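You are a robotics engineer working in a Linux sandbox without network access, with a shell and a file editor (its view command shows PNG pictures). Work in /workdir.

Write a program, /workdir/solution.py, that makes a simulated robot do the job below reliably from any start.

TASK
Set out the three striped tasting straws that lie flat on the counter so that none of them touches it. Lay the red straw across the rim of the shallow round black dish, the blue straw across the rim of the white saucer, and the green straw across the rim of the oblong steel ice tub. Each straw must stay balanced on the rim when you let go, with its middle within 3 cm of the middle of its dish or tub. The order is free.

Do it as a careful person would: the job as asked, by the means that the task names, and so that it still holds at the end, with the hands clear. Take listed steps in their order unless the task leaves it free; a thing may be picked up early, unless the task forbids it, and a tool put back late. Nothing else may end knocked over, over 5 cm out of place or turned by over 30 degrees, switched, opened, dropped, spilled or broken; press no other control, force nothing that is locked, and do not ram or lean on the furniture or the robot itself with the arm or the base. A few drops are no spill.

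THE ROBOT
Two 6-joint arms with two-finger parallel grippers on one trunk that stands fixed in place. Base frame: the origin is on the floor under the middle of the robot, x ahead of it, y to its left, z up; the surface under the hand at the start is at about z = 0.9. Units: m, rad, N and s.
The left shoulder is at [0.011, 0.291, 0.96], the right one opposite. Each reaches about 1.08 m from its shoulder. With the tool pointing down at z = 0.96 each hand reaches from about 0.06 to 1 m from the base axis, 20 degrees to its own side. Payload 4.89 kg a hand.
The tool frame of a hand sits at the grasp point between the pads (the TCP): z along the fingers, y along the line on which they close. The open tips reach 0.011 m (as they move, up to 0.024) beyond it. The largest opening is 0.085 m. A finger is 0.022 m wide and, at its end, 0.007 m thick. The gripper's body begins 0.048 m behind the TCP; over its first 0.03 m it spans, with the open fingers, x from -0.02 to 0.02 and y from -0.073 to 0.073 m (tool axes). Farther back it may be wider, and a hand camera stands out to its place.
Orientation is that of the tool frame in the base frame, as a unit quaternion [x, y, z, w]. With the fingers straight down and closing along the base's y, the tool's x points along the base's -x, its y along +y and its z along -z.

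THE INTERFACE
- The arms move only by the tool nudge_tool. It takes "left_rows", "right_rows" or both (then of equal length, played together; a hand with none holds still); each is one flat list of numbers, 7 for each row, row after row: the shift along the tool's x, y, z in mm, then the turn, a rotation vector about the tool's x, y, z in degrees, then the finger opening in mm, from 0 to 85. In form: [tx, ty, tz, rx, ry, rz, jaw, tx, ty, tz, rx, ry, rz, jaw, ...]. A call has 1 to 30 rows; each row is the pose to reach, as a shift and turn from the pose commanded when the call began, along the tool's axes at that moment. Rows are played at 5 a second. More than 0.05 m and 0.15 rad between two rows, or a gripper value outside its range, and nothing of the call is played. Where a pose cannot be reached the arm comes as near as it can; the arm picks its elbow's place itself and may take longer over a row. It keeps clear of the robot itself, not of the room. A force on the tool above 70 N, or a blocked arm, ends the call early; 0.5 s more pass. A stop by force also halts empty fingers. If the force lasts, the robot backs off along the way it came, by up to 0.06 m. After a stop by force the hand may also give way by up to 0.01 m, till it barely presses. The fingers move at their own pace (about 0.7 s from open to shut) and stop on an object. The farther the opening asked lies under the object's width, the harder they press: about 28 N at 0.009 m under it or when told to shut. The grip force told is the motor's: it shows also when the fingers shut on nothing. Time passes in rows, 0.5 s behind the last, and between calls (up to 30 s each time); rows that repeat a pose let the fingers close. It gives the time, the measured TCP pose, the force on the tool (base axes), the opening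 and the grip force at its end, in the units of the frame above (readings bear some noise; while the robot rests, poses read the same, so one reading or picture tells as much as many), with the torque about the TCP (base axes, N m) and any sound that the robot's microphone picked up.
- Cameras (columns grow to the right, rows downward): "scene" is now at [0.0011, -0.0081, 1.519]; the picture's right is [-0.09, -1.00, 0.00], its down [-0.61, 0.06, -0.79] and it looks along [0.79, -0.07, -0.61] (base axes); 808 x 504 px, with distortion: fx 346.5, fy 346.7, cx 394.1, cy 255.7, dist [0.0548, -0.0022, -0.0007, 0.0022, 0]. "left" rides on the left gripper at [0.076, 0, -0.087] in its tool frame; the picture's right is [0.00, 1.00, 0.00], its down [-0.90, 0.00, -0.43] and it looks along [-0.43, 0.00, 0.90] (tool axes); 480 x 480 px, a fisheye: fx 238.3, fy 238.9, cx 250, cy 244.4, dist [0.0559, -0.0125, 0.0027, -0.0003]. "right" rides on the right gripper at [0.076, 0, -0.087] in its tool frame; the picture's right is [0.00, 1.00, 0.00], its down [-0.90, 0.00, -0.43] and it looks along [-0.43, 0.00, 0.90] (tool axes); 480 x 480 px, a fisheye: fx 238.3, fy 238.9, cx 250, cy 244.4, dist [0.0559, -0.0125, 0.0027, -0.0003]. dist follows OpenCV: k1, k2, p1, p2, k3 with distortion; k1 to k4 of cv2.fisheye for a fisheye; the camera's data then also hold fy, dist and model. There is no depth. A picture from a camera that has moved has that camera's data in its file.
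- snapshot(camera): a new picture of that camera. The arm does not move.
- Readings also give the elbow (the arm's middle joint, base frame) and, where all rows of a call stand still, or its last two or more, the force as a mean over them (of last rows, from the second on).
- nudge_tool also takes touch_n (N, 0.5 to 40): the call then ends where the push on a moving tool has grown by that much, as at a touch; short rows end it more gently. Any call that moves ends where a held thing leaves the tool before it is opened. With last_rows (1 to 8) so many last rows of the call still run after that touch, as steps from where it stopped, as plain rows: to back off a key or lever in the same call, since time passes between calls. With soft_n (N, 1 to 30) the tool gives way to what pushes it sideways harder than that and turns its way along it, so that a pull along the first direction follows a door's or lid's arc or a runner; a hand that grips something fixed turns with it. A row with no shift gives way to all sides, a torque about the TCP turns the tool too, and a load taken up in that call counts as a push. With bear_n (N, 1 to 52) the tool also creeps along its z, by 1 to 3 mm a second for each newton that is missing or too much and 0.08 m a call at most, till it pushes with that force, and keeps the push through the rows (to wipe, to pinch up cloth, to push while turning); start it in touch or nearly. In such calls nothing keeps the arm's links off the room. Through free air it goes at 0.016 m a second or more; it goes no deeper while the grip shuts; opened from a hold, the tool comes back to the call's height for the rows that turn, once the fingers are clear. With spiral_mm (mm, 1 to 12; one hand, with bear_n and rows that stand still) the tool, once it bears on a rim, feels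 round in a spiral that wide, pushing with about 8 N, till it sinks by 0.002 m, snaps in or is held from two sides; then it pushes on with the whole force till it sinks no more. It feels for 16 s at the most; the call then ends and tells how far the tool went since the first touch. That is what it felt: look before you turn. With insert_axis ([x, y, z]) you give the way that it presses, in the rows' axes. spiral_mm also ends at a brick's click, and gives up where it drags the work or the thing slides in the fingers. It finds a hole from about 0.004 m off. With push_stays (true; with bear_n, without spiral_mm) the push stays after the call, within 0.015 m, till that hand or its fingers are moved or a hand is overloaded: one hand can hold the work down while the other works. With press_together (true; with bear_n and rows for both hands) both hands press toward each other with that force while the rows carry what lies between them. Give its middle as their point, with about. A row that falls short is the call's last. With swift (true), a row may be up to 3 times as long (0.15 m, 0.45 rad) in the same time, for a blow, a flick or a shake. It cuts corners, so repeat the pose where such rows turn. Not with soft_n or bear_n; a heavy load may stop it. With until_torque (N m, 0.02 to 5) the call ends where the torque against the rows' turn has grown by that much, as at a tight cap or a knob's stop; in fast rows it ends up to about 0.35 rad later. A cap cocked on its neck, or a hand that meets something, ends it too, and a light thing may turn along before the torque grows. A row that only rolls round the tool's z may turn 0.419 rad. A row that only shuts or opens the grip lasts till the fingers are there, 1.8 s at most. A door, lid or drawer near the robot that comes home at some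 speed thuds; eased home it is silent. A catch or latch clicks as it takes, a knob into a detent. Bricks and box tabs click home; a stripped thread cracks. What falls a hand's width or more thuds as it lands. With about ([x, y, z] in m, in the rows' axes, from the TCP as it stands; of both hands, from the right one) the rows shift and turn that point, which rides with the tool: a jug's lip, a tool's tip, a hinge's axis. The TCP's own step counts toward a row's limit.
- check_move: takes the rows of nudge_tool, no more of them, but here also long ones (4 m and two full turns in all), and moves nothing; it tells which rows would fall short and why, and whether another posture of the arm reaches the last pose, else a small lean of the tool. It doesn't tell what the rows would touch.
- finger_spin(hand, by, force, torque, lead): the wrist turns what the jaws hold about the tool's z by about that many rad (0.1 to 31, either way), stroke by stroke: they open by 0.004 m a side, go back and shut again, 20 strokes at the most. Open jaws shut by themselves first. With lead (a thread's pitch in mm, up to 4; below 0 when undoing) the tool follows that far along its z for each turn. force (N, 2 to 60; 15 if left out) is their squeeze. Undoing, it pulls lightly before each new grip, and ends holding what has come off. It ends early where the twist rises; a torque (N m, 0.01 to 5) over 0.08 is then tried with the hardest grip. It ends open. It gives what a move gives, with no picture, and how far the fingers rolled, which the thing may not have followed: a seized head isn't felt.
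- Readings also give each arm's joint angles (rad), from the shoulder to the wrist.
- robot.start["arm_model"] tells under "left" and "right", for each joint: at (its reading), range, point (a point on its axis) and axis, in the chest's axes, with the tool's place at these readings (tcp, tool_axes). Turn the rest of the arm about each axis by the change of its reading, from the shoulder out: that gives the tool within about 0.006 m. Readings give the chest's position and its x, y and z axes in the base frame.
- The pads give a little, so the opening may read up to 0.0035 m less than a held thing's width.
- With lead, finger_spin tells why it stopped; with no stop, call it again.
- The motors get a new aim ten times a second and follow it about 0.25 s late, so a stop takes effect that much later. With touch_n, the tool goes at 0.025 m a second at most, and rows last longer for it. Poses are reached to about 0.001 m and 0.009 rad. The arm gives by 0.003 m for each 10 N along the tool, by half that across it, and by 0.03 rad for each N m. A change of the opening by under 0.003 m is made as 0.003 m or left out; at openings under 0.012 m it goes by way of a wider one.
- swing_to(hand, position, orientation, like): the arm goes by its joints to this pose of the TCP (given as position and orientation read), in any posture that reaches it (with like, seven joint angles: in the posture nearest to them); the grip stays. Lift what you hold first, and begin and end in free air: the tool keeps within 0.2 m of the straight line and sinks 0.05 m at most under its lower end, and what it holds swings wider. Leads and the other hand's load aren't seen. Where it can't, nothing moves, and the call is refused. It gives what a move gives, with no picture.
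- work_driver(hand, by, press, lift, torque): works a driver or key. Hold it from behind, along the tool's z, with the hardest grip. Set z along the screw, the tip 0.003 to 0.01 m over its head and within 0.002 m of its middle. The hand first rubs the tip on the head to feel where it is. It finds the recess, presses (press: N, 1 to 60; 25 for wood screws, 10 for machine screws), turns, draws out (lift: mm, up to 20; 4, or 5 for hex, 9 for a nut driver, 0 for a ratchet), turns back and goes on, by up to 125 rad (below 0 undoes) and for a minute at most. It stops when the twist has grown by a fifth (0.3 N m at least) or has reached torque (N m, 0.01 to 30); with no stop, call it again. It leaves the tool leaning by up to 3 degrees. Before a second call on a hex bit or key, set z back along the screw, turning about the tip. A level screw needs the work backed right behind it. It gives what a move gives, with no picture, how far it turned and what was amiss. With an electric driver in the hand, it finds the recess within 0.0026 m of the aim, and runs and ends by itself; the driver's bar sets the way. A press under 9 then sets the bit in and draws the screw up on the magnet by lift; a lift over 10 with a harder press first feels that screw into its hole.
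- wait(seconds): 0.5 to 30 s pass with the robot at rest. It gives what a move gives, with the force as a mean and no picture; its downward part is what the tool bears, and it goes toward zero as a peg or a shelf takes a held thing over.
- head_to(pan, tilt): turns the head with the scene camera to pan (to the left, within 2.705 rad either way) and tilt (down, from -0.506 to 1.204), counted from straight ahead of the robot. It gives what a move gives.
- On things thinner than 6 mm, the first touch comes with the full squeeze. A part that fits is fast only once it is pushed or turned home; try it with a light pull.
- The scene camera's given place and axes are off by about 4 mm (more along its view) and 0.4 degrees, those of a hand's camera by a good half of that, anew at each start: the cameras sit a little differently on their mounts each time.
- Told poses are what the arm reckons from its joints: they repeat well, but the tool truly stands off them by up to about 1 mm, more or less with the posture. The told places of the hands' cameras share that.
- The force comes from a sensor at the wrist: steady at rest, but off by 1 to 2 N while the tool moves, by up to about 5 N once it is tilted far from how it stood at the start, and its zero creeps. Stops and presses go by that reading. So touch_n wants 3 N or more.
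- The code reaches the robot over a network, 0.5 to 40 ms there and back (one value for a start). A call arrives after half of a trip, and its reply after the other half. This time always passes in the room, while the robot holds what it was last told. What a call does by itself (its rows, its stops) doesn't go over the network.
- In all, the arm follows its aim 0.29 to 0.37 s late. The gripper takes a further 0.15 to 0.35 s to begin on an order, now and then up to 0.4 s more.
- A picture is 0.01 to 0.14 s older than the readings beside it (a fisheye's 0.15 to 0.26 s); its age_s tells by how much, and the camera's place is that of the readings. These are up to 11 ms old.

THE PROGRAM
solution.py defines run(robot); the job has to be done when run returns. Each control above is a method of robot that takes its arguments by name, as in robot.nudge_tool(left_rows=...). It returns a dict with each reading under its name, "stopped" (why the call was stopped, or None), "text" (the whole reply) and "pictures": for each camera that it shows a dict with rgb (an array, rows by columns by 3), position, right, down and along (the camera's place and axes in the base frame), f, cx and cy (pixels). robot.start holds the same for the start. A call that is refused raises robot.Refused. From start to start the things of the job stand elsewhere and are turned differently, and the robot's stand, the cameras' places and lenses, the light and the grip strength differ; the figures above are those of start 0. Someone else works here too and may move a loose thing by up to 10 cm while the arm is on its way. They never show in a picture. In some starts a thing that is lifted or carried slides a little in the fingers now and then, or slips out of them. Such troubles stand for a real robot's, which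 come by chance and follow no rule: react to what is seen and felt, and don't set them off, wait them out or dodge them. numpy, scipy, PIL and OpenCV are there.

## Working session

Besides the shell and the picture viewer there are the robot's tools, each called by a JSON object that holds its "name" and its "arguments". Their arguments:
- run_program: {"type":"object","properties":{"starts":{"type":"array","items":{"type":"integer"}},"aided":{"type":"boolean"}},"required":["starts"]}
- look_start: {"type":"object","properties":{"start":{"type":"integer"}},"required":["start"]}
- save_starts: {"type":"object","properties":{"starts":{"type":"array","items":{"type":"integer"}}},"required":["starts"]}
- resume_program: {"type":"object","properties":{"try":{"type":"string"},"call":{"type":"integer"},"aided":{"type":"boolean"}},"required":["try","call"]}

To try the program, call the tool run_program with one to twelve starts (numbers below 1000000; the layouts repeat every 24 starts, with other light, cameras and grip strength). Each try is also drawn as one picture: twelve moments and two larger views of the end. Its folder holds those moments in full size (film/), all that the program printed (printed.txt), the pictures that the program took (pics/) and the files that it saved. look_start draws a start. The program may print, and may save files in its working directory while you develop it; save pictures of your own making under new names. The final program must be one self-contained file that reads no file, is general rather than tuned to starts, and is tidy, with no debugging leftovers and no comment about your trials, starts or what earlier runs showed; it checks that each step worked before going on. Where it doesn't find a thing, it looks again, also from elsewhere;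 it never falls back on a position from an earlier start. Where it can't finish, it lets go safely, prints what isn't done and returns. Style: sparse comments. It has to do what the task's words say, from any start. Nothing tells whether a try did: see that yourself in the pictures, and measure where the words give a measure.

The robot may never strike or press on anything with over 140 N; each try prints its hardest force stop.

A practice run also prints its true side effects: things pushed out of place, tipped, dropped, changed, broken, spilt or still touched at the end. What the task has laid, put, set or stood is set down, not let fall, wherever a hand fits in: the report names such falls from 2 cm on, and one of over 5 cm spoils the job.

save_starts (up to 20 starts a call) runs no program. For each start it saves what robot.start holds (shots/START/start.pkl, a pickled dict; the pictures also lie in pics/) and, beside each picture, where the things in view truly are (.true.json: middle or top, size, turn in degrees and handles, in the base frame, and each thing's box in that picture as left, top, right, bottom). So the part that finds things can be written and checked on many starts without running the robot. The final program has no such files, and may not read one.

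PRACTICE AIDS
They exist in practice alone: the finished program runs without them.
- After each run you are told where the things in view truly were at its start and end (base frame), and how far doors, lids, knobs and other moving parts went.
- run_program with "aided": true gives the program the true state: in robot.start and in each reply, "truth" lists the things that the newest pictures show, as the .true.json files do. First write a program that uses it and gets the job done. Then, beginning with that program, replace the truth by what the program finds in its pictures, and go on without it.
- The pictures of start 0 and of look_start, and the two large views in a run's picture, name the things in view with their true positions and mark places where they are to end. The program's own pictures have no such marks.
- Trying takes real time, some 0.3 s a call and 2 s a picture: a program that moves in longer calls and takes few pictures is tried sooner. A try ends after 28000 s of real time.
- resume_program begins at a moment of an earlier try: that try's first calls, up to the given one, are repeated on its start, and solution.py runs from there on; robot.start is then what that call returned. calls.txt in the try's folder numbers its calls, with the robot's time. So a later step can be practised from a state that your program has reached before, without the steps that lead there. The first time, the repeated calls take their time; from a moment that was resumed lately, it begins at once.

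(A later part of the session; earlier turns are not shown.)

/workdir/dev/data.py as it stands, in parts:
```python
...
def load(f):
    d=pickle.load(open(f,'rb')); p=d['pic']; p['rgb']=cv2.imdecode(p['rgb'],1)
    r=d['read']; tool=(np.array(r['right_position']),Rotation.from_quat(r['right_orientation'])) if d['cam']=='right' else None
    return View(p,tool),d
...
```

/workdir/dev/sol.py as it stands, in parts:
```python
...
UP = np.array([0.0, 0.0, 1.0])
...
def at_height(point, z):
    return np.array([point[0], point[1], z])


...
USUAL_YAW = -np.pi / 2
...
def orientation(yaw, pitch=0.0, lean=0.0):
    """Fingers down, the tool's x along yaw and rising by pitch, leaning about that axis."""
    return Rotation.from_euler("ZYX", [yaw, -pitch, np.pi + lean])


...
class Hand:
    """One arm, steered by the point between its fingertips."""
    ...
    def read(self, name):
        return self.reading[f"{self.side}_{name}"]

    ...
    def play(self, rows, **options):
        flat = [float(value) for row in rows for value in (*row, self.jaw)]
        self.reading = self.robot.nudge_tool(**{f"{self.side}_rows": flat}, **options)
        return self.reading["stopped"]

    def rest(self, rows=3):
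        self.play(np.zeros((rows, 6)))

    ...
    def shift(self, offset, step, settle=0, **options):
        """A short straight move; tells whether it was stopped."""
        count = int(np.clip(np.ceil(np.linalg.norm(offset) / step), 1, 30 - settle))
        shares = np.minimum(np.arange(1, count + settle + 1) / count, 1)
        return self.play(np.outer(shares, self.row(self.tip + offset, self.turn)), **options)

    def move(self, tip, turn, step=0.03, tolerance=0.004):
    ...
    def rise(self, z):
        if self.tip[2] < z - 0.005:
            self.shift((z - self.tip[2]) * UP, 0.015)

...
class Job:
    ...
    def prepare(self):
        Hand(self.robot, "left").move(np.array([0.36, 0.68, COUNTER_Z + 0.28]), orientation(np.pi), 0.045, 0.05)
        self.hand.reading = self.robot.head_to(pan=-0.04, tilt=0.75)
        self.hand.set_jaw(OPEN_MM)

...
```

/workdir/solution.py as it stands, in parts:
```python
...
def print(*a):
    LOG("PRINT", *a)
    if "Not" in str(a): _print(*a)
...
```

```bash
cd /workdir; sed -n 59,72p runs/008_start10/calls.txt | cut -c1-200; cat > dev/exp1.py <<'E'

def run(robot):
    h=Hand(robot,'right')
    def go(j,n=1):
        t=h.reading['time']; h.jaw=j; h.rest(n); return '%.1f/%.1f(%.1f)'%(h.read('grip_width')*1000,h.read('grasp_force'),h.reading['time']-t)
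    print('now',h.read('grip_width'),h.push,h.tip)
    print('close',go(5.0),go(5.0),go(5.0),h.push); print(go(14))
    h.rise(.93)
    for j in (7,6,5.5,5,4.5,4):
        print(j,*[go(14)[:4]+'>'+go(j)+go(j,3)[:3] for _ in range(6)])
    for j in (5.5,5):
        print(j,*[go(9)[:4]+'>'+go(j)+go(j,3)[:3] for _ in range(6)])
E
cat dev/sol.py dev/exp1.py > solution.py
```

```text
59 74.9 s nudge_tool
60 76.2 s nudge_tool
61 80.1 s nudge_tool
62 81.0 s nudge_tool
63 83.7 s nudge_tool
64 85.8 s nudge_tool
65 88.0 s nudge_tool
66 90.5 s nudge_tool
67 92.6 s nudge_tool
68 94.5 s nudge_tool
69 96.5 s nudge_tool
70 98.6 s nudge_tool
71 99.8 s nudge_tool
72 99.9 s check_move
```

{"name": "resume_program", "arguments": {"try": "runs/008_start10", "call": 62, "aided": true}}

```text
start 10: the program ran to its end; ended at 274 s after 149 calls; force stops 0; side effects: glass of straws straw8 broken; picture: runs/009_start10/film.png
truly, at the start (base frame, m): paper straw middle [0.575, -0.097, 0.903], turned -90.0 degrees; rimming dish middle [0.791, 0.012, 0.913], turned -111.0 degrees; paper straw middle [0.437, -0.017, 0.903], turned -90.0 degrees; saucer middle [0.739, -0.264, 0.91], turned -2.0 degrees; paper straw middle [0.637, -0.115, 0.903], turned -90.0 degrees; ice tub middle [0.526, 0.232, 0.925], turned 104.0 degrees; ice cube middle [0.517, 0.185, 0.917], turned 112.0 degrees; ice cube middle [0.556, 0.194, 0.917], turned 103.0 degrees; ice cube middle [0.507, 0.227, 0.917], turned 107.0 degrees; ice cube middle [0.545, 0.237, 0.917], turned 114.0 degrees; sugar sachet middle [0.67, 0.215, 0.939]; sweetener sachet middle [0.678, 0.215, 0.94]; ice cube middle [0.496, 0.27, 0.917], turned 91.0 degrees; ice cube middle [0.535, 0.279, 0.917], turned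 90.0 degrees; sugar sachet middle [0.669, 0.262, 0.936]; sugar sachet middle [0.677, 0.262, 0.936]
truly, at the end (base frame, m): paper straw middle [0.793, 0.01, 0.929], turned -90.0 degrees; rimming dish middle [0.791, 0.012, 0.913], turned -111.0 degrees; paper straw middle [0.438, -0.017, 0.902], turned -90.0 degrees; saucer middle [0.739, -0.264, 0.91], turned -2.0 degrees; paper straw middle [0.637, -0.115, 0.903], turned -90.0 degrees; ice tub middle [0.526, 0.232, 0.925], turned 104.0 degrees; ice cube middle [0.517, 0.185, 0.917], turned 112.0 degrees; ice cube middle [0.556, 0.194, 0.917], turned 103.0 degrees; ice cube middle [0.507, 0.227, 0.917], turned 107.0 degrees; top counter drawer middle [0.597, -0.081, 0.761], slid to 0.0 (shut 0.0, open 0.4); ice cube middle [0.545, 0.237, 0.917], turned 114.0 degrees; ice cube middle [0.496, 0.27, 0.917], turned 91.0 degrees; ice cube middle [0.535, 0.279, 0.917], turned 90.0 degrees; sugar sachet middle [0.67, 0.215, 0.939]; sweetener sachet middle [0.678, 0.215, 0.94]; stemless glass middle [0.592, 0.652, 0.959], turned 67.0 degrees
truly, parts that move: kitchen scale tare button slides from 0 (shut) to 2 (open) mm: -0 at the start, -0 to -0 on the way, -0 at the end; top counter drawer slides from 0 (shut) to 400 (open) mm: 0 at the start, 0 to 0 on the way, 0 at the end
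now 0.014 0.1 [ 0.43683876 -0.01903123  0.90030049]
close 4.5/40.1(1.2) 4.5/0.1(1.5) 4.5/4.1(0.9) 1.3
14.0/0.1(1.3)
7 14.0>5.9/0.0(1.3)5.9 14.0>5.9/0.1(1.3)5.9 14.0>5.9/0.1(1.3)5.9 14.0>5.9/0.0(1.3)5.9 14.0>5.9/0.0(1.1)5.9 14.0>6.4/0.1(1.3)6.4
6 14.3>6.7/0.0(1.3)6.7 14.0>5.9/0.1(1.0)5.9 14.0>5.6/0.2(1.2)5.6 13.7>5.6/0.1(1.0)5.6 13.7>5.3/0.1(1.2)5.3 14.3>6.4/0.1(1.2)6.4
5.5 13.7>5.3/0.0(1.3)5.3 14.0>6.4/0.0(1.1)6.4 14.3>4.8/0.1(1.3)4.8 13.7>5.6/0.1(1.3)5.6 14.3>4.8/0.0(1.3)4.8 14.0>5.9/0.0(1.3)5.9
5 14.0>3.9/0.1(1.1)3.9 14.0>4.5/0.0(1.3)4.5 14.3>4.8/0.1(1.3)4.8 14.0>5.6/0.0(1.3)5.6 13.7>5.6/0.0(1.3)5.6 13.7>5.3/0.0(1.1)5.3
4.5 14.0>4.5/0.0(1.2)4.5 14.3>4.8/0.0(1.2)4.8 13.7>5.6/0.0(1.0)5.6 14.3>4.8/0.1(1.2)4.8 14.0>3.9/0.1(1.3)3.9 14.0>3.6/0.0(1.2)3.6
4 13.7>3.6/0.1(1.3)3.6 13.7>3.1/0.2(1.5)3.1 14.3>4.8/0.0(1.3)4.8 13.7>3.6/0.0(1.3)3.6 13.7>3.1/0.1(1.3)3.1 14.3>4.5/0.0(1.7)4.5
5.5 9.2/>6.4/0.1(1.8)6.4 8.7/>5.3/0.1(1.6)5.3 8.7/>6.4/0.0(1.5)6.4 8.7/>5.6/0.1(1.6)5.6 9.2/>4.8/0.0(1.6)4.8 9.2/>5.6/0.1(1.6)5.6
5 9.5/>5.6/0.1(1.6)5.6 9.5/>5.9/0.0(1.7)5.9 9.5/>5.3/0.1(1.7)5.3 8.7/>5.9/0.1(1.5)5.9 10.1>5.6/0.1(1.5)5.6 9.5/>5.3/0.0(2.0)5.3
```

```bash
cd /workdir; cat > dev/exp1.py <<'E'

def run(robot):
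    import json
    job=Job(robot); job.prepare(); h=job.hand
    S=[t for t in robot.start['truth'] if 'straw' in t['name']]
    rng=np.random.default_rng(1); out=[]
    def go(j,n=1):
        t=h.reading['time']; h.jaw=j; h.rest(n); return [round(h.read('grip_width')*1000,1),h.read('grasp_force'),round(h.reading['time']-t,1),h.push]
    for k,t in enumerate(S):
        h.rise(.96); h.move(at_height(t['centre'],.96),orientation(USUAL_YAW)); h.move(at_height(t['centre'],.91),orientation(USUAL_YAW),.02,.001)
        h.shift(-.013*UP,.0008,touch_n=3); h.shift((0.0001 + 0.0003 * max(h.push, 0))*UP,.002)
        cur=np.zeros(3)
        for j in np.repeat([6.0,5.7,5.5,5.3,5.1,4.9,4.7,4.5,4.3,4.1],5):
            new=np.array([rng.choice([-2,-1,0,1,2]),0,rng.choice([0,.8])])/1000
            if np.any(new!=cur): h.shift(new-cur,.01); cur=new
            a=go(float(j)); b=go(float(j),3); c=go(14)
            out.append([k,float(j),cur[0]*1000,cur[2]*1000,a,b,c])
            json.dump(out,open('exp.json','w'))
            if a[1]>18 or b[1]>18: break
    h.rise(.96)
E
cat dev/sol.py dev/exp1.py > solution.py
```

```text
(no output)
```

{"name": "run_program", "arguments": {"starts": [10,14,34,29], "aided": true}}

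```text
start 10: the program ran to its end; ended at 516 s after 428 calls; force stops 0; side effects: glass of straws straw3 broken; glass of straws straw9 broken; picture: runs/010_start10/film.png
truly, at the start (base frame, m): paper straw middle [0.575, -0.097, 0.903], turned -90.0 degrees; rimming dish middle [0.791, 0.012, 0.913], turned -111.0 degrees; paper straw middle [0.437, -0.017, 0.903], turned -90.0 degrees; saucer middle [0.739, -0.264, 0.91], turned -2.0 degrees; paper straw middle [0.637, -0.115, 0.903], turned -90.0 degrees; ice tub middle [0.526, 0.232, 0.925], turned 104.0 degrees; ice cube middle [0.517, 0.185, 0.917], turned 112.0 degrees; ice cube middle [0.556, 0.194, 0.917], turned 103.0 degrees; ice cube middle [0.507, 0.227, 0.917], turned 107.0 degrees; ice cube middle [0.545, 0.237, 0.917], turned 114.0 degrees; sugar sachet middle [0.67, 0.215, 0.939]; sweetener sachet middle [0.678, 0.215, 0.94]; ice cube middle [0.496, 0.27, 0.917], turned 91.0 degrees; ice cube middle [0.535, 0.279, 0.917], turned 90.0 degrees; sugar sachet middle [0.669, 0.262, 0.936]; sugar sachet middle [0.677, 0.262, 0.936]
truly, at the end (base frame, m): paper straw middle [0.574, -0.097, 0.903], turned -90.0 degrees; rimming dish middle [0.791, 0.012, 0.913], turned -111.0 degrees; paper straw middle [0.44, -0.017, 0.903], turned -90.0 degrees; saucer middle [0.739, -0.264, 0.91], turned -2.0 degrees; paper straw middle [0.639, -0.115, 0.903], turned -90.0 degrees; ice tub middle [0.526, 0.232, 0.925], turned 104.0 degrees; top counter drawer middle [0.597, -0.081, 0.761], slid to 0.0 (shut 0.0, open 0.4); ice cube middle [0.556, 0.194, 0.917], turned 103.0 degrees; ice cube middle [0.517, 0.185, 0.917], turned 112.0 degrees; sugar sachet middle [0.67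, 0.215, 0.939]; sweetener sachet middle [0.678, 0.215, 0.94]; stemless glass middle [0.592, 0.652, 0.959], turned 67.0 degrees; stemless glass middle [0.588, 0.737, 0.959], turned -168.0 degrees; sweetener sachet middle [0.743, 0.215, 0.949]; sugar sachet middle [0.752, 0.215, 0.951]; sponge middle [0.56, -0.45, 0.916]
truly, parts that move: top counter drawer slides from 0 (shut) to 400 (open) mm: 0 at the start, 0 to 0 on the way, 0 at the end

start 14: the program ran to its end; ended at 679 s after 526 calls; force stops 0; side effects: glass of straws straw8 broken; picture: runs/010_start14/film.png
truly, at the start (base frame, m): paper straw middle [0.492, 0.082, 0.903], turned -90.0 degrees; rimming dish middle [0.854, 0.116, 0.913], turned 165.0 degrees; paper straw middle [0.553, 0.031, 0.903], turned -90.0 degrees; saucer middle [0.768, -0.152, 0.91], turned -109.0 degrees; paper straw middle [0.638, -0.214, 0.903], turned -90.0 degrees; ice tub middle [0.591, 0.229, 0.925], turned -174.0 degrees; ice cube middle [0.545, 0.244, 0.917], turned 172.0 degrees; ice cube middle [0.549, 0.205, 0.917], turned 173.0 degrees; ice cube middle [0.589, 0.249, 0.917], turned -164.0 degrees; ice cube middle [0.593, 0.209, 0.917], turned -171.0 degrees; ice cube middle [0.633, 0.253, 0.917], turned -174.0 degrees; ice cube middle [0.637, 0.213, 0.917], turned -166.0 degrees; sponge middle [0.61, -0.4, 0.916]; sugar sachet middle [0.72, 0.265, 0.939]; sweetener sachet middle [0.728, 0.265, 0.94]; sugar sachet middle [0.719, 0.312, 0.936]
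truly, at the end (base frame, m): paper straw middle [0.492, 0.081, 0.903], turned -90.0 degrees; rimming dish middle [0.854, 0.116, 0.913], turned 165.0 degrees; paper straw middle [0.553, 0.031, 0.903], turned -90.0 degrees; saucer middle [0.768, -0.152, 0.91], turned -109.0 degrees; paper straw middle [0.636, -0.214, 0.903], turned -90.0 degrees; ice tub middle [0.591, 0.229, 0.925], turned -174.0 degrees; sponge middle [0.61, -0.4, 0.916]; top counter drawer middle [0.647, -0.031, 0.761], slid to 0.0 (shut 0.0, open 0.4); kitchen scale tare button middle [0.764, -0.515, 0.919], slid to -0.0 (shut 0.0, open 0.002); kitchen scale middle [0.85, -0.46, 0.909], turned -90.0 degrees; stemless glass middle [0.566, 0.87, 0.959], turned -43.0 degrees; stemless glass middle [0.643, 0.701, 0.959], turned 67.0 degrees; coaster middle [0.6, -0.58, 0.909], turned -70.0 degrees; stemless glass middle [0.64, 0.61, 0.959], turned -58.0 degrees; coaster middle [0.6, -0.58, 0.903], turned -90.0 degrees; stemless glass middle [0.638, 0.787, 0.959], turned -168.0 degrees
truly, parts that move: top counter drawer slides from 0 (shut) to 400 (open) mm: 0 at the start, 0 to 0 on the way, 0 at the end; kitchen scale tare button slides from 0 (shut) to 2 (open) mm: -0 at the start, -0 to -0 on the way, -0 at the end

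start 34: the program ran to its end; ended at 760 s after 612 calls; force stops 0; side effects: none; picture: runs/010_start34/film.png
truly, at the start (base frame, m): paper straw middle [0.575, -0.097, 0.903], turned -90.0 degrees; rimming dish middle [0.791, 0.012, 0.913], turned -111.0 degrees; paper straw middle [0.437, -0.017, 0.903], turned -90.0 degrees; saucer middle [0.739, -0.264, 0.91], turned -2.0 degrees; paper straw middle [0.637, -0.115, 0.903], turned -90.0 degrees; ice tub middle [0.526, 0.232, 0.925], turned 103.0 degrees; ice cube middle [0.507, 0.227, 0.917], turned 107.0 degrees; ice cube middle [0.545, 0.237, 0.917], turned 114.0 degrees; ice cube middle [0.496, 0.27, 0.917], turned 91.0 degrees; ice cube middle [0.517, 0.184, 0.917], turned 112.0 degrees; ice cube middle [0.535, 0.279, 0.917], turned 90.0 degrees; ice cube middle [0.556, 0.194, 0.917], turned 103.0 degrees; sugar sachet middle [0.67, 0.215, 0.939]; sugar sachet middle [0.669, 0.262, 0.936]; sweetener sachet middle [0.678, 0.215, 0.94]; sugar sachet middle [0.678, 0.262, 0.936]
truly, at the end (base frame, m): paper straw middle [0.575, -0.097, 0.903], turned -90.0 degrees; rimming dish middle [0.791, 0.012, 0.913], turned -111.0 degrees; paper straw middle [0.435, -0.018, 0.903], turned -90.0 degrees; saucer middle [0.739, -0.264, 0.91], turned -2.0 degrees; paper straw middle [0.639, -0.116, 0.903], turned -90.0 degrees; ice tub middle [0.526, 0.232, 0.925], turned 103.0 degrees; top counter drawer middle [0.597, -0.081, 0.761], slid to 0.0 (shut 0.0, open 0.4); stemless glass middle [0.516, 0.82, 0.959], turned -43.0 degrees; ice cube middle [0.556, 0.194, 0.917], turned 103.0 degrees; ice cube middle [0.517, 0.184, 0.917], turned 112.0 degrees; sugar sachet middle [0.67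, 0.215, 0.939]; sweetener sachet middle [0.678, 0.215, 0.94]; stemless glass middle [0.593, 0.651, 0.959], turned 67.0 degrees; stemless glass middle [0.588, 0.737, 0.959], turned -168.0 degrees; sweetener sachet middle [0.743, 0.215, 0.949]; sponge middle [0.56, -0.45, 0.916]
truly, parts that move: top counter drawer slides from 0 (shut) to 400 (open) mm: 0 at the start, 0 to 0 on the way, 0 at the end

start 29: the program ran to its end; ended at 631 s after 522 calls; force stops 0; side effects: glass of straws straw3 broken; glass of straws straw8 broken; glass of straws straw9 broken; picture: runs/010_start29/film.png
truly, at the start (base frame, m): paper straw middle [0.62, -0.066, 0.903], turned -90.0 degrees; rimming dish middle [0.868, -0.062, 0.913], turned -79.0 degrees; paper straw middle [0.498, -0.121, 0.903], turned -90.0 degrees; saucer middle [0.866, -0.266, 0.91], turned -149.0 degrees; paper straw middle [0.648, -0.302, 0.903], turned -90.0 degrees; ice tub middle [0.515, 0.163, 0.925], turned 101.0 degrees; ice cube middle [0.504, 0.116, 0.917], turned 109.0 degrees; ice cube middle [0.495, 0.159, 0.917], turned 105.0 degrees; sponge middle [0.61, -0.5, 0.916]; ice cube middle [0.543, 0.124, 0.917], turned 101.0 degrees; ice cube middle [0.535, 0.167, 0.917], turned 112.0 degrees; ice cube middle [0.487, 0.202, 0.917], turned 89.0 degrees; ice cube middle [0.526, 0.21, 0.917], turned 87.0 degrees; sugar sachet middle [0.72, 0.165, 0.939]; sweetener sachet middle [0.728, 0.165, 0.94]; sugar sachet middle [0.719, 0.212, 0.936]
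truly, at the end (base frame, m): paper straw middle [0.62, -0.066, 0.903], turned -90.0 degrees; rimming dish middle [0.868, -0.062, 0.913], turned -79.0 degrees; paper straw middle [0.495, -0.121, 0.903], turned -90.0 degrees; saucer middle [0.866, -0.266, 0.91], turned -149.0 degrees; paper straw middle [0.646, -0.302, 0.903], turned -90.0 degrees; ice tub middle [0.515, 0.163, 0.925], turned 101.0 degrees; sponge middle [0.61, -0.5, 0.916]; top counter drawer middle [0.647, -0.131, 0.761], slid to 0.0 (shut 0.0, open 0.4); stemless glass middle [0.566, 0.77, 0.959], turned -43.0 degrees; kitchen scale middle [0.85, -0.56, 0.909], turned -90.0 degrees; kitchen scale tare button middle [0.764, -0.615, 0.919], slid to -0.0 (shut 0.0, open 0.002); stemless glass middle [0.638, 0.687, 0.959], turned -168.0 degrees; stemless glass middle [0.643, 0.601, 0.959], turned 67.0 degrees; coaster middle [0.6, -0.68, 0.909], turned -70.0 degrees; coaster middle [0.6, -0.68, 0.903], turned -90.0 degrees; stemless glass middle [0.65, 0.782, 0.959], turned 4.0 degrees
truly, parts that move: kitchen scale tare button slides from 0 (shut) to 2 (open) mm: -0 at the start, -0 to -0 on the way, -0 at the end; top counter drawer slides from 0 (shut) to 400 (open) mm: 0 at the start, 0 to 0 on the way, 0 at the end
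```

```bash
cd /workdir; cat > dev/e1.py <<'E'
import json,sys,glob
for f in sorted(glob.glob(f'runs/{sys.argv[1]}_*/exp.json')):
    D=json.load(open(f)); print(f)
    for k in range(3):
        o='';last=None
        for r in D:
            if r[0]!=k: continue
            if r[1]!=last: o+=f'|{r[1]}: '; last=r[1]
            a,b=r[4],r[5]
            o+=f'{a[0]*10:.0f}/{a[1]:.0f}'+(f'>{b[0]*10:.0f}/{b[1]:.0f}' if abs(a[1]-b[1])>1.5 else '')+' '
        print(' ',o)
E
python3 dev/e1.py 010
```

```text
runs/010_start10/exp.json
  |6.0: 64/0 64/0 56/2 59/0 59/0 |5.7: 59/0 59/0 59/0 59/0 59/0 |5.5: 59/0 59/0 56/0 59/0 59/0 |5.3: 59/0 59/0 59/0 59/0 56/0 |5.1: 59/0 59/0 59/0 59/0 59/0 |4.9: 28/38 
  |6.0: 59/0 59/0 59/0 59/0 59/0 |5.7: 59/0 64/0 56/3 59/0 59/0 |5.5: 59/0 59/0 59/0 59/0 59/0 |5.3: 59/0 53/6 59/0 59/0 59/0 |5.1: 59/0 56/0 59/0 59/0 59/0 |4.9: 53/7 53/7 53/7 53/7 53/7 |4.7: 53/7 53/8 53/8 53/7 53/7 |4.5: 53/7 53/7 53/7 53/7 53/7 |4.3: 53/8 53/7 53/7 53/7 53/7 |4.1: 53/7 53/7 53/8 53/7 53/7 
  |6.0: 59/0 59/0 59/0 59/0 64/0 |5.7: 53/4 59/0 59/0 59/0 59/0 |5.5: 59/0 59/0 56/0 59/0 59/0 |5.3: 59/0 59/0 59/0 59/0 59/0 |5.1: 53/6 59/0 59/0 59/0 59/0 |4.9: 59/0 31/40 
runs/010_start14/exp.json
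  |6.0: 68/0 61/0 61/0 57/0 57/0 |5.7: 61/0 61/0 61/0 61/0 61/0 |5.5: 57/0 61/0 61/0 61/0 61/0 |5.3: 61/0 61/0 61/0 57/3 61/0 |5.1: 61/0 61/0 61/0 61/0 53/4 |4.9: 53/4 53/5 53/5 53/4 53/5 |4.7: 53/5 53/4 53/4 53/4 53/5 |4.5: 53/4 53/5 53/5 53/4 53/4 |4.3: 53/5 53/4 53/4 53/4 53/4 |4.1: 53/5 53/4 53/4 53/5 53/4 
  |6.0: 61/0 61/0 61/0 61/0 57/0 |5.7: 57/0 61/0 61/0 61/0 61/0 |5.5: 61/0 57/0 57/0 57/1 61/0 |5.3: 61/0 61/0 61/0 57/0 57/0 |5.1: 61/0 61/0 61/0 61/0 61/0 |4.9: 61/0 57/0 34/25 
  |6.0: 61/0 61/0 61/0 61/0 61/0 |5.7: 61/0 65/0 57/2 61/0 61/0 |5.5: 61/0 61/0 65/0 57/2 61/0 |5.3: 61/0 61/0 61/0 61/0 61/0 |5.1: 61/0 53/4 61/0 61/0 61/0 |4.9: 53/4 53/5 53/4 53/4 53/4 |4.7: 53/4 53/4 53/4 53/4 53/4 |4.5: 53/4 57/5 53/4 53/4 53/5 |4.3: 53/5 53/5 53/4 53/5 53/4 |4.1: 53/5 53/5 53/5 53/5 53/4 
runs/010_start29/exp.json
  |6.0: 65/0 68/0 59/0 59/0 59/0 |5.7: 65/0 56/3 59/0 59/0 59/0 |5.5: 59/0 56/0 59/0 59/0 59/0 |5.3: 59/0 59/0 59/0 59/0 59/0 |5.1: 53/5 59/0 59/0 59/0 59/0 |4.9: 43/2 37/1 31/1 40/0 40/0 |4.7: 40/0 40/0 40/0 37/0 56/0 |4.5: 53/0 47/0 56/0 53/0 40/0 |4.3: 43/0 43/0 53/0 31/3 40/0 |4.1: 40/0 40/0 40/0 40/0 43/0 
  |6.0: 68/0 59/0 59/0 59/0 59/0 |5.7: 59/0 65/0 53/3 59/0 59/0 |5.5: 59/0 59/0 59/0 59/0 65/0 |5.3: 53/3 59/0 59/0 59/0 59/0 |5.1: 59/0 53/7 59/0 59/0 59/0 |4.9: 53/7 37/1 31/1 28/1 40/0 |4.7: 37/5>9/2 40/0 19/2 40/0 40/0 |4.5: 43/0 43/0 53/0 40/0 43/0 |4.3: 53/0 40/0 43/4 31/4 40/6 |4.1: 53/6 40/0 40/0 40/0 40/0 
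  |6.0: 59/0 65/0 68/0 59/0 59/0 |5.7: 59/0 65/0 53/3 59/0 59/0 |5.5: 59/0 59/0 56/0 59/0 59/0 |5.3: 59/0 59/0 59/0 56/0 59/0 |5.1: 59/0 59/0 59/0 59/0 59/0 |4.9: 53/6 37/1 28/39>28/1 
runs/010_start34/exp.json
  |6.0: 56/4 60/0 60/0 60/0 60/0 |5.7: 60/0 60/0 64/0 68/0 56/2 |5.5: 60/0 60/0 60/0 60/0 60/0 |5.3: 60/0 60/0 56/0 60/0 60/0 |5.1: 60/0 60/0 52/7 60/0 60/0 |4.9: 52/8 52/8 52/8 52/8 52/7 |4.7: 52/8 52/8 52/7 52/8 52/7 |4.5: 52/7 52/8 52/8 52/7 52/8 |4.3: 52/7 52/7 52/8 52/8 52/8 |4.1: 52/8 52/8 52/8 52/7 52/8 
  |6.0: 60/0 60/0 60/0 60/0 60/0 |5.7: 64/0 52/4 60/0 60/0 60/0 |5.5: 60/0 60/0 60/0 60/0 64/0 |5.3: 52/5 60/0 60/0 60/0 60/0 |5.1: 56/0 56/1 60/0 60/0 60/0 |4.9: 52/8 52/8 52/7 52/8 48/7 |4.7: 52/8 52/7 52/8 52/7 52/8 |4.5: 52/8 52/7 52/7 52/8 52/8 |4.3: 52/8 52/8 52/7 52/8 52/7 |4.1: 52/8 52/7 52/8 52/8 52/8 
  |6.0: 60/0 60/0 60/0 60/0 64/0 |5.7: 64/0 56/2 60/0 60/0 60/0 |5.5: 60/0 60/0 60/0 60/0 56/1 |5.3: 60/0 60/0 60/0 60/0 60/0 |5.1: 52/6 60/0 60/0 60/0 52/7 |4.9: 52/8 52/7 52/7 52/8 52/8 |4.7: 52/7 52/7 52/7 52/8 52/7 |4.5: 52/7 52/8 52/8 52/8 52/8 |4.3: 52/8 52/8 52/8 52/8 52/8 |4.1: 52/7 52/8 52/8 52/8 52/8 
```

```bash
cd /workdir; grep -E 'held' runs/008_start8/log.txt | awk '{printf "%s:%s/%s ",$2,$(NF-1),$NF}'; echo; grep -A12 'c200' runs/008_start8/log.txt | cut -c1-150 | head -12;  sed -n 199,210p runs/008_start8/calls.txt; python3 - <<'E'
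import json,glob
for f in sorted(glob.glob('/workdir/runs/010_*/exp.json')):
    D=json.load(open(f))
    for k in range(3):
        print(f[-16:-9],[(int(r[2]),r[3],r[4][0],r[4][1],r[4][2]) for r in D if r[0]==k and r[1]==4.9][:3])
E
cat > dev/exp1.py <<'E'

def run(robot):
    import json
    job=Job(robot); job.prepare(); h=job.hand
    S=[t for t in robot.start['truth'] if 'straw' in t['name']]
    rng=np.random.default_rng(2); out=[]
    def go(j,n=1):
        t=h.reading['time']; h.jaw=j; h.rest(n); return [round(h.read('grip_width')*1000,1),h.read('grasp_force'),round(h.reading['time']-t,1),h.push]
    for k,t in enumerate(S):
        h.rise(.96); h.move(at_height(t['centre'],.96),orientation(USUAL_YAW)); h.move(at_height(t['centre'],.91),orientation(USUAL_YAW),.02,.001)
        h.shift(-.013*UP,.0008,touch_n=3); h.shift((0.0001 + 0.0003 * max(h.push, 0))*UP,.002)
        cur=np.zeros(6)
        for j in [4.3]*30+[4.5]*10+[4.15]*10+[4.65]*10:
            new=np.array([rng.uniform(-2,2),rng.uniform(-1.8,1.8),-rng.choice([0,0,.6]),0,0,rng.uniform(-1.5,1.5)])
            h.play([new-cur]); cur=new
            a=go(float(j),3); c=go(14)
            out.append([k,float(j),cur[1],cur[2],a,a,c])
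            json.dump(out,open('exp.json','w'))
            if a[1]>18 or a[0]<4.5: break
    h.rise(.96)
E
cat dev/sol.py dev/exp1.py > solution.py
```

```text
c26:0.0152/0.9957) c57:0.0053/5.3000 c60:0.0053/5.7000 c75:0.0053/5.3000 c78:0.0053/5.1000 c93:0.0053/5.9000 c96:0.0053/5.5000 c111:0.0053/5.2000 c114:0.0053/5.6000 c118:0.0053/4.8000 c133:0.0053/5.7000 c136:0.0053/5.2000 c151:0.0053/5.7000 c154:0.0053/5.4000 c169:0.0053/5.9000 c172:0.0053/5.0000 c187:0.0053/5.3000 c190:0.0053/5.8000 c230:0.0053/5.4000 c233:0.0053/5.8000 c269:0.0053/4.0000 c272:0.0053/4.6000 
272 c200 p25 SETBACK nothing was felt under the red straw
287 c209 p26 vessel saucer V[0.710 -0.196 y0 s0.80 e(-2 3)]
289 c212 p27 locate blue S[0.560 -0.036 0.9009 y89.9 p-0.1 s1.00 e(-1 2 -2)]
293 c216 p28 hover blue S[0.560 -0.034 0.9022 y89.9 p-0.0 s1.00 e(-1 4 -1)] True [ 0.     -0.0024 -0.0037]
293 c216 p28 grip [0. 0. 0.]
302 c221 p28 touch True [ 0.5602 -0.0344  0.8995] 0.3000 [ 0.5601 -0.0345  0.9022]
305 c223 p28 gripped 5.0000 -0.3000 0.0059 0.6000
309 c225 p28 gripped 4.8000 0.1000 0.0053 5.5000
316 c230 p29 INHAND [ 4.  -0.8 20.5] (0.9710 0.9800) -95.0000 23
316 c230 p29 held S[0.710 -0.196 0.9753 y-95.1 p-0.1 s1.00 e(-1 4 -1)] [-0.1113  0.8215 -3.3153] [ 1.      0.0029 -0.0015] 0.0053 5.4000
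316 c230 p29 over saucer V[0.714 -0.200 y0 s0.83 e(2 -1)] [-95.   0.]
320 c233 p30 INHAND [ 3.6 -0.5 21.5] (0.9230 0.9320) -95.0000 22
199 270.2 s nudge_tool
200 271.6 s nudge_tool
201 272.9 s nudge_tool
202 274.5 s nudge_tool
203 276.4 s nudge_tool
204 280.8 s nudge_tool
205 282.9 s nudge_tool
206 282.9 s check_move
207 284.7 s nudge_tool
208 286.6 s nudge_tool
209 286.6 s snapshot
210 286.6 s check_move
start10 [(-2, 0.8, 2.8, 38.4, 1.4)]
start10 [(1, 0.8, 5.3, 6.6, 1.2), (2, 0.0, 5.3, 7.1, 1.3), (0, 0.8, 5.3, 7.1, 1.3)]
start10 [(-2, 0.0, 5.9, 0.0, 1.3), (2, 0.8, 3.1, 39.5, 1.3)]
start14 [(-2, 0.8, 5.3, 4.1, 1.3), (-1, 0.8, 5.3, 4.6, 1.1), (2, 0.0, 5.3, 4.7, 1.3)]
start14 [(2, 0.0, 6.1, 0.0, 1.3), (0, 0.8, 5.7, 0.0, 1.1), (0, 0.8, 3.4, 24.9, 1.5)]
start14 [(-1, 0.8, 5.3, 3.9, 1.3), (-2, 0.8, 5.3, 4.7, 1.3), (-1, 0.0, 5.3, 4.5, 1.3)]
start29 [(-2, 0.8, 4.3, 1.6, 1.7), (-1, 0.8, 3.7, 1.0, 1.9), (2, 0.0, 3.1, 0.9, 2.6)]
start29 [(2, 0.0, 5.3, 7.2, 1.3), (0, 0.8, 3.7, 1.1, 1.9), (0, 0.8, 3.1, 0.9, 2.2)]
start29 [(0, 0.0, 5.3, 6.3, 1.2), (-2, 0.0, 3.7, 1.2, 1.9), (-2, 0.0, 2.8, 38.7, 1.3)]
start34 [(-2, 0.8, 5.2, 7.7, 1.1), (-1, 0.8, 5.2, 7.6, 1.4), (2, 0.0, 5.2, 7.7, 1.3)]
start34 [(2, 0.0, 5.2, 7.8, 1.5), (0, 0.8, 5.2, 7.6, 1.3), (0, 0.8, 5.2, 7.3, 1.4)]
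start34 [(0, 0.0, 5.2, 7.5, 1.3), (-2, 0.0, 5.2, 7.2, 1.3), (-2, 0.0, 5.2, 7.3, 1.3)]
```

{"name": "run_program", "arguments": {"starts": [10,14,29,8], "aided": true}}

```text
start 10: the program ran to its end; ended at 729 s after 567 calls; force stops 0; side effects: none; picture: runs/011_start10/film.png
truly, at the start (base frame, m): paper straw middle [0.575, -0.097, 0.903], turned -90.0 degrees; rimming dish middle [0.791, 0.012, 0.913], turned -111.0 degrees; paper straw middle [0.437, -0.017, 0.903], turned -90.0 degrees; saucer middle [0.739, -0.264, 0.91], turned -2.0 degrees; paper straw middle [0.637, -0.115, 0.903], turned -90.0 degrees; ice tub middle [0.526, 0.232, 0.925], turned 104.0 degrees; ice cube middle [0.517, 0.185, 0.917], turned 112.0 degrees; ice cube middle [0.556, 0.194, 0.917], turned 103.0 degrees; ice cube middle [0.507, 0.227, 0.917], turned 107.0 degrees; ice cube middle [0.545, 0.237, 0.917], turned 114.0 degrees; sugar sachet middle [0.67, 0.215, 0.939]; sweetener sachet middle [0.678, 0.215, 0.94]; ice cube middle [0.496, 0.27, 0.917], turned 91.0 degrees; ice cube middle [0.535, 0.279, 0.917], turned 90.0 degrees; sugar sachet middle [0.669, 0.262, 0.936]; sugar sachet middle [0.677, 0.262, 0.936]
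truly, at the end (base frame, m): paper straw middle [0.575, -0.097, 0.903], turned -90.0 degrees; rimming dish middle [0.791, 0.012, 0.913], turned -111.0 degrees; paper straw middle [0.438, -0.017, 0.903], turned -90.0 degrees; saucer middle [0.739, -0.264, 0.91], turned -2.0 degrees; paper straw middle [0.636, -0.115, 0.903], turned -90.0 degrees; ice tub middle [0.526, 0.232, 0.925], turned 104.0 degrees; top counter drawer middle [0.597, -0.081, 0.761], slid to 0.0 (shut 0.0, open 0.4); ice cube middle [0.556, 0.194, 0.917], turned 103.0 degrees; ice cube middle [0.517, 0.185, 0.917], turned 112.0 degrees; sugar sachet middle [0.67, 0.215, 0.939]; sweetener sachet middle [0.678, 0.215, 0.94]; stemless glass middle [0.592, 0.652, 0.959], turned 67.0 degrees; stemless glass middle [0.588, 0.737, 0.959], turned -168.0 degrees; sweetener sachet middle [0.743, 0.215, 0.949]; sugar sachet middle [0.752, 0.215, 0.951]; sponge middle [0.56, -0.45, 0.916]
truly, parts that move: top counter drawer slides from 0 (shut) to 400 (open) mm: 0 at the start, 0 to 0 on the way, 0 at the end

start 14: the program ran to its end; ended at 502 s after 382 calls; force stops 0; side effects: glass of straws straw9 broken; picture: runs/011_start14/film.png
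truly, at the start (base frame, m): paper straw middle [0.492, 0.082, 0.903], turned -90.0 degrees; rimming dish middle [0.854, 0.116, 0.913], turned 165.0 degrees; paper straw middle [0.553, 0.031, 0.903], turned -90.0 degrees; saucer middle [0.768, -0.152, 0.91], turned -109.0 degrees; paper straw middle [0.638, -0.214, 0.903], turned -90.0 degrees; ice tub middle [0.591, 0.229, 0.925], turned -174.0 degrees; ice cube middle [0.545, 0.244, 0.917], turned 172.0 degrees; ice cube middle [0.549, 0.205, 0.917], turned 173.0 degrees; ice cube middle [0.589, 0.249, 0.917], turned -164.0 degrees; ice cube middle [0.593, 0.209, 0.917], turned -171.0 degrees; ice cube middle [0.633, 0.253, 0.917], turned -174.0 degrees; ice cube middle [0.637, 0.213, 0.917], turned -166.0 degrees; sponge middle [0.61, -0.4, 0.916]; sugar sachet middle [0.72, 0.265, 0.939]; sweetener sachet middle [0.728, 0.265, 0.94]; sugar sachet middle [0.719, 0.312, 0.936]
truly, at the end (base frame, m): paper straw middle [0.497, 0.082, 0.902], turned -89.0 degrees; rimming dish middle [0.854, 0.116, 0.913], turned 165.0 degrees; paper straw middle [0.554, 0.031, 0.903], turned -91.0 degrees; saucer middle [0.768, -0.152, 0.91], turned -109.0 degrees; paper straw middle [0.638, -0.214, 0.903], turned -91.0 degrees; ice tub middle [0.591, 0.229, 0.925], turned -174.0 degrees; sponge middle [0.61, -0.4, 0.916]; top counter drawer middle [0.647, -0.031, 0.761], slid to 0.0 (shut 0.0, open 0.4); kitchen scale middle [0.85, -0.46, 0.909], turned -90.0 degrees; kitchen scale tare button middle [0.764, -0.515, 0.919], slid to -0.0 (shut 0.0, open 0.002); stemless glass middle [0.566, 0.87, 0.959], turned -43.0 degrees; stemless glass middle [0.643, 0.701, 0.959], turned 67.0 degrees; stemless glass middle [0.64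, 0.61, 0.959], turned -58.0 degrees; coaster middle [0.6, -0.58, 0.909], turned -70.0 degrees; coaster middle [0.6, -0.58, 0.903], turned -90.0 degrees; stemless glass middle [0.638, 0.787, 0.959], turned -168.0 degrees
truly, parts that move: top counter drawer slides from 0 (shut) to 400 (open) mm: 0 at the start, 0 to 0 on the way, 0 at the end; kitchen scale tare button slides from 0 (shut) to 2 (open) mm: -0 at the start, -0 to -0 on the way, -0 at the end

start 29: the program ran to its end; ended at 715 s after 560 calls; force stops 0; side effects: none; picture: runs/011_start29/film.png
truly, at the start (base frame, m): paper straw middle [0.62, -0.066, 0.903], turned -90.0 degrees; rimming dish middle [0.868, -0.062, 0.913], turned -79.0 degrees; paper straw middle [0.498, -0.121, 0.903], turned -90.0 degrees; saucer middle [0.866, -0.266, 0.91], turned -149.0 degrees; paper straw middle [0.648, -0.302, 0.903], turned -90.0 degrees; ice tub middle [0.515, 0.163, 0.925], turned 101.0 degrees; ice cube middle [0.504, 0.116, 0.917], turned 109.0 degrees; ice cube middle [0.495, 0.159, 0.917], turned 105.0 degrees; sponge middle [0.61, -0.5, 0.916]; ice cube middle [0.543, 0.124, 0.917], turned 101.0 degrees; ice cube middle [0.535, 0.167, 0.917], turned 112.0 degrees; ice cube middle [0.487, 0.202, 0.917], turned 89.0 degrees; ice cube middle [0.526, 0.21, 0.917], turned 87.0 degrees; sugar sachet middle [0.72, 0.165, 0.939]; sweetener sachet middle [0.728, 0.165, 0.94]; sugar sachet middle [0.719, 0.212, 0.936]
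truly, at the end (base frame, m): paper straw middle [0.62, -0.066, 0.903], turned -90.0 degrees; rimming dish middle [0.868, -0.062, 0.913], turned -79.0 degrees; paper straw middle [0.499, -0.121, 0.903], turned -90.0 degrees; saucer middle [0.866, -0.266, 0.91], turned -149.0 degrees; paper straw middle [0.647, -0.304, 0.903], turned -89.0 degrees; ice tub middle [0.515, 0.163, 0.925], turned 101.0 degrees; sponge middle [0.61, -0.5, 0.916]; top counter drawer middle [0.647, -0.131, 0.761], slid to 0.0 (shut 0.0, open 0.4); stemless glass middle [0.566, 0.77, 0.959], turned -43.0 degrees; kitchen scale middle [0.85, -0.56, 0.909], turned -90.0 degrees; kitchen scale tare button middle [0.764, -0.615, 0.919], slid to -0.0 (shut 0.0, open 0.002); stemless glass middle [0.638, 0.687, 0.959], turned -168.0 degrees; stemless glass middle [0.643, 0.601, 0.959], turned 67.0 degrees; coaster middle [0.6, -0.68, 0.909], turned -70.0 degrees; coaster middle [0.6, -0.68, 0.903], turned -90.0 degrees; stemless glass middle [0.65, 0.782, 0.959], turned 4.0 degrees
truly, parts that move: kitchen scale tare button slides from 0 (shut) to 2 (open) mm: -0 at the start, -0 to -0 on the way, -0 at the end; top counter drawer slides from 0 (shut) to 400 (open) mm: 0 at the start, 0 to 0 on the way, 0 at the end

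start 8: the program ran to its end; ended at 492 s after 384 calls; force stops 0; side effects: glass of straws straw9 broken; picture: runs/011_start8/film.png
truly, at the start (base frame, m): paper straw middle [0.431, 0.041, 0.903], turned -90.0 degrees; rimming dish middle [0.761, 0.01, 0.913], turned 49.0 degrees; paper straw middle [0.561, -0.038, 0.903], turned -90.0 degrees; saucer middle [0.712, -0.199, 0.91], turned 175.0 degrees; paper straw middle [0.488, -0.2, 0.903], turned -90.0 degrees; ice tub middle [0.464, 0.247, 0.925], turned 115.0 degrees; sugar sachet middle [0.67, 0.215, 0.939]; sweetener sachet middle [0.678, 0.215, 0.94]; ice cube middle [0.501, 0.216, 0.917], turned 115.0 degrees; sugar sachet middle [0.669, 0.262, 0.936]; sugar sachet middle [0.678, 0.262, 0.936]; ice cube middle [0.465, 0.199, 0.917], turned 123.0 degrees; ice cube middle [0.482, 0.255, 0.917], turned 126.0 degrees; sugar sachet middle [0.67, 0.309, 0.939]; sweetener sachet middle [0.678, 0.309, 0.94]; ice cube middle [0.446, 0.238, 0.917], turned 119.0 degrees
truly, at the end (base frame, m): paper straw middle [0.436, 0.041, 0.902], turned -89.0 degrees; rimming dish middle [0.761, 0.01, 0.913], turned 49.0 degrees; paper straw middle [0.563, -0.039, 0.903], turned -91.0 degrees; saucer middle [0.712, -0.199, 0.91], turned 175.0 degrees; paper straw middle [0.488, -0.2, 0.903], turned -91.0 degrees; ice tub middle [0.464, 0.247, 0.925], turned 115.0 degrees; sponge middle [0.56, -0.45, 0.916]; top counter drawer middle [0.597, -0.081, 0.761], slid to 0.0 (shut 0.0, open 0.4); stemless glass middle [0.593, 0.651, 0.959], turned 67.0 degrees; stemless glass middle [0.588, 0.737, 0.959], turned -168.0 degrees; stemless glass middle [0.59, 0.56, 0.959], turned -58.0 degrees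; stemless glass middle [0.595, 0.473, 0.959], turned 177.0 degrees; stemless glass middle [0.676, 0.654, 0.959], turned 114.0 degrees; stemless glass middle [0.672, 0.743, 0.959], turned -121.0 degrees; ice cube middle [0.465, 0.199, 0.917], turned 123.0 degrees; stemless glass middle [0.674, 0.569, 0.959], turned -11.0 degrees
truly, parts that move: top counter drawer slides from 0 (shut) to 400 (open) mm: 0 at the start, 0 to 0 on the way, 0 at the end
```

```bash
cd /workdir; cat > dev/e2.py <<'E'
import json,sys,glob,itertools
for f in sorted(glob.glob(f'runs/{sys.argv[1]}_*/exp.json')):
    D=json.load(open(f)); print(f)
    for k in range(3):
        o=''
        for j,G in itertools.groupby([r for r in D if r[0]==k],lambda r:r[1]):
            o+=f' |{j}: '
            for r in G:
                a=r[4]
                o+='.' if 3<a[1]<10 and a[0]>5 else f' {a[0]*10:.0f}/{a[1]:.0f} '
        print(' ',o)
E
python3 dev/e2.py 011
```

```text
runs/011_start10/exp.json
   |4.3: .............................. |4.5: .......... |4.15: .......... |4.65: ..........
   |4.3: .............................. |4.5: .......... |4.15: .......... |4.65: ..........
   |4.3: .............................. |4.5: .......... |4.15: .......... |4.65: ..........
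runs/011_start14/exp.json
   |4.3:  42/25 
   |4.3: .............................. |4.5: .......... |4.15: .......... |4.65: ..........
   |4.3: .............................. |4.5: .......... |4.15: .......... |4.65: ..........
runs/011_start29/exp.json
   |4.3: .............................. |4.5: .......... |4.15: .......... |4.65: ..........
   |4.3: .............................. |4.5: .......... |4.15: .......... |4.65: ..........
   |4.3: .............................. |4.5: .......... |4.15: .......... |4.65: ..........
runs/011_start8/exp.json
   |4.3:  33/28 
   |4.3: .............................. |4.5: .......... |4.15: .......... |4.65: ..........
   |4.3: .............................. |4.5: .......... |4.15: .......... |4.65: ..........
```

```bash
cd /workdir; cat > dev/exp1.py <<'E'

def run(robot):
    import json
    job=Job(robot); job.prepare(); h=job.hand
    S=[t for t in robot.start['truth'] if 'straw' in t['name']]
    rng=np.random.default_rng(2); out=[]
    def go(j,n=1):
        t=h.reading['time']; h.jaw=j; h.rest(n); return [round(h.read('grip_width')*1000,1),h.read('grasp_force'),round(h.reading['time']-t,1),h.push]
    go(4.5,3); go(14,3)
    for k,t in enumerate(S):
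        h.rise(.96); h.move(at_height(t['centre'],.96),orientation(USUAL_YAW)); h.move(at_height(t['centre'],.91),orientation(USUAL_YAW),.02,.001)
        h.shift(-.013*UP,.0008,touch_n=3); h.shift((0.0001 + 0.0003 * max(h.push, 0))*UP,.002)
        cur=np.zeros(6)
        for i,j in enumerate([[4.3]*8+[4.5]*8,[4.5]*12,np.repeat([4.7,4.6,4.5,4.4,4.3,4.2],3)][k]):
            if k==2: go(40,3); go(14,3)
            elif i:
                h.shift(.012*UP,.006); go(4.5); go(14); h.shift(-.006*UP,.006)
                h.shift(-.013*UP,.0008,touch_n=3); h.shift((0.0001 + 0.0003 * max(h.push, 0))*UP,.002); cur[2]=0
            new=np.array([rng.uniform(-2,2),rng.uniform(-1.8,1.8),-rng.choice([0,0,.6]),0,0,rng.uniform(-1.5,1.5)])
            h.play([new-cur]); cur=new
            a=go(float(j),3); c=go(14)
            out.append([k,float(j),cur[1],cur[2],a,a,c])
            json.dump(out,open('exp.json','w'))
            if a[1]>18 or a[0]<4.5: break
    h.rise(.96); print(go(0,3))
E
cat dev/sol.py dev/exp1.py > solution.py
```

```text
(no output)
```

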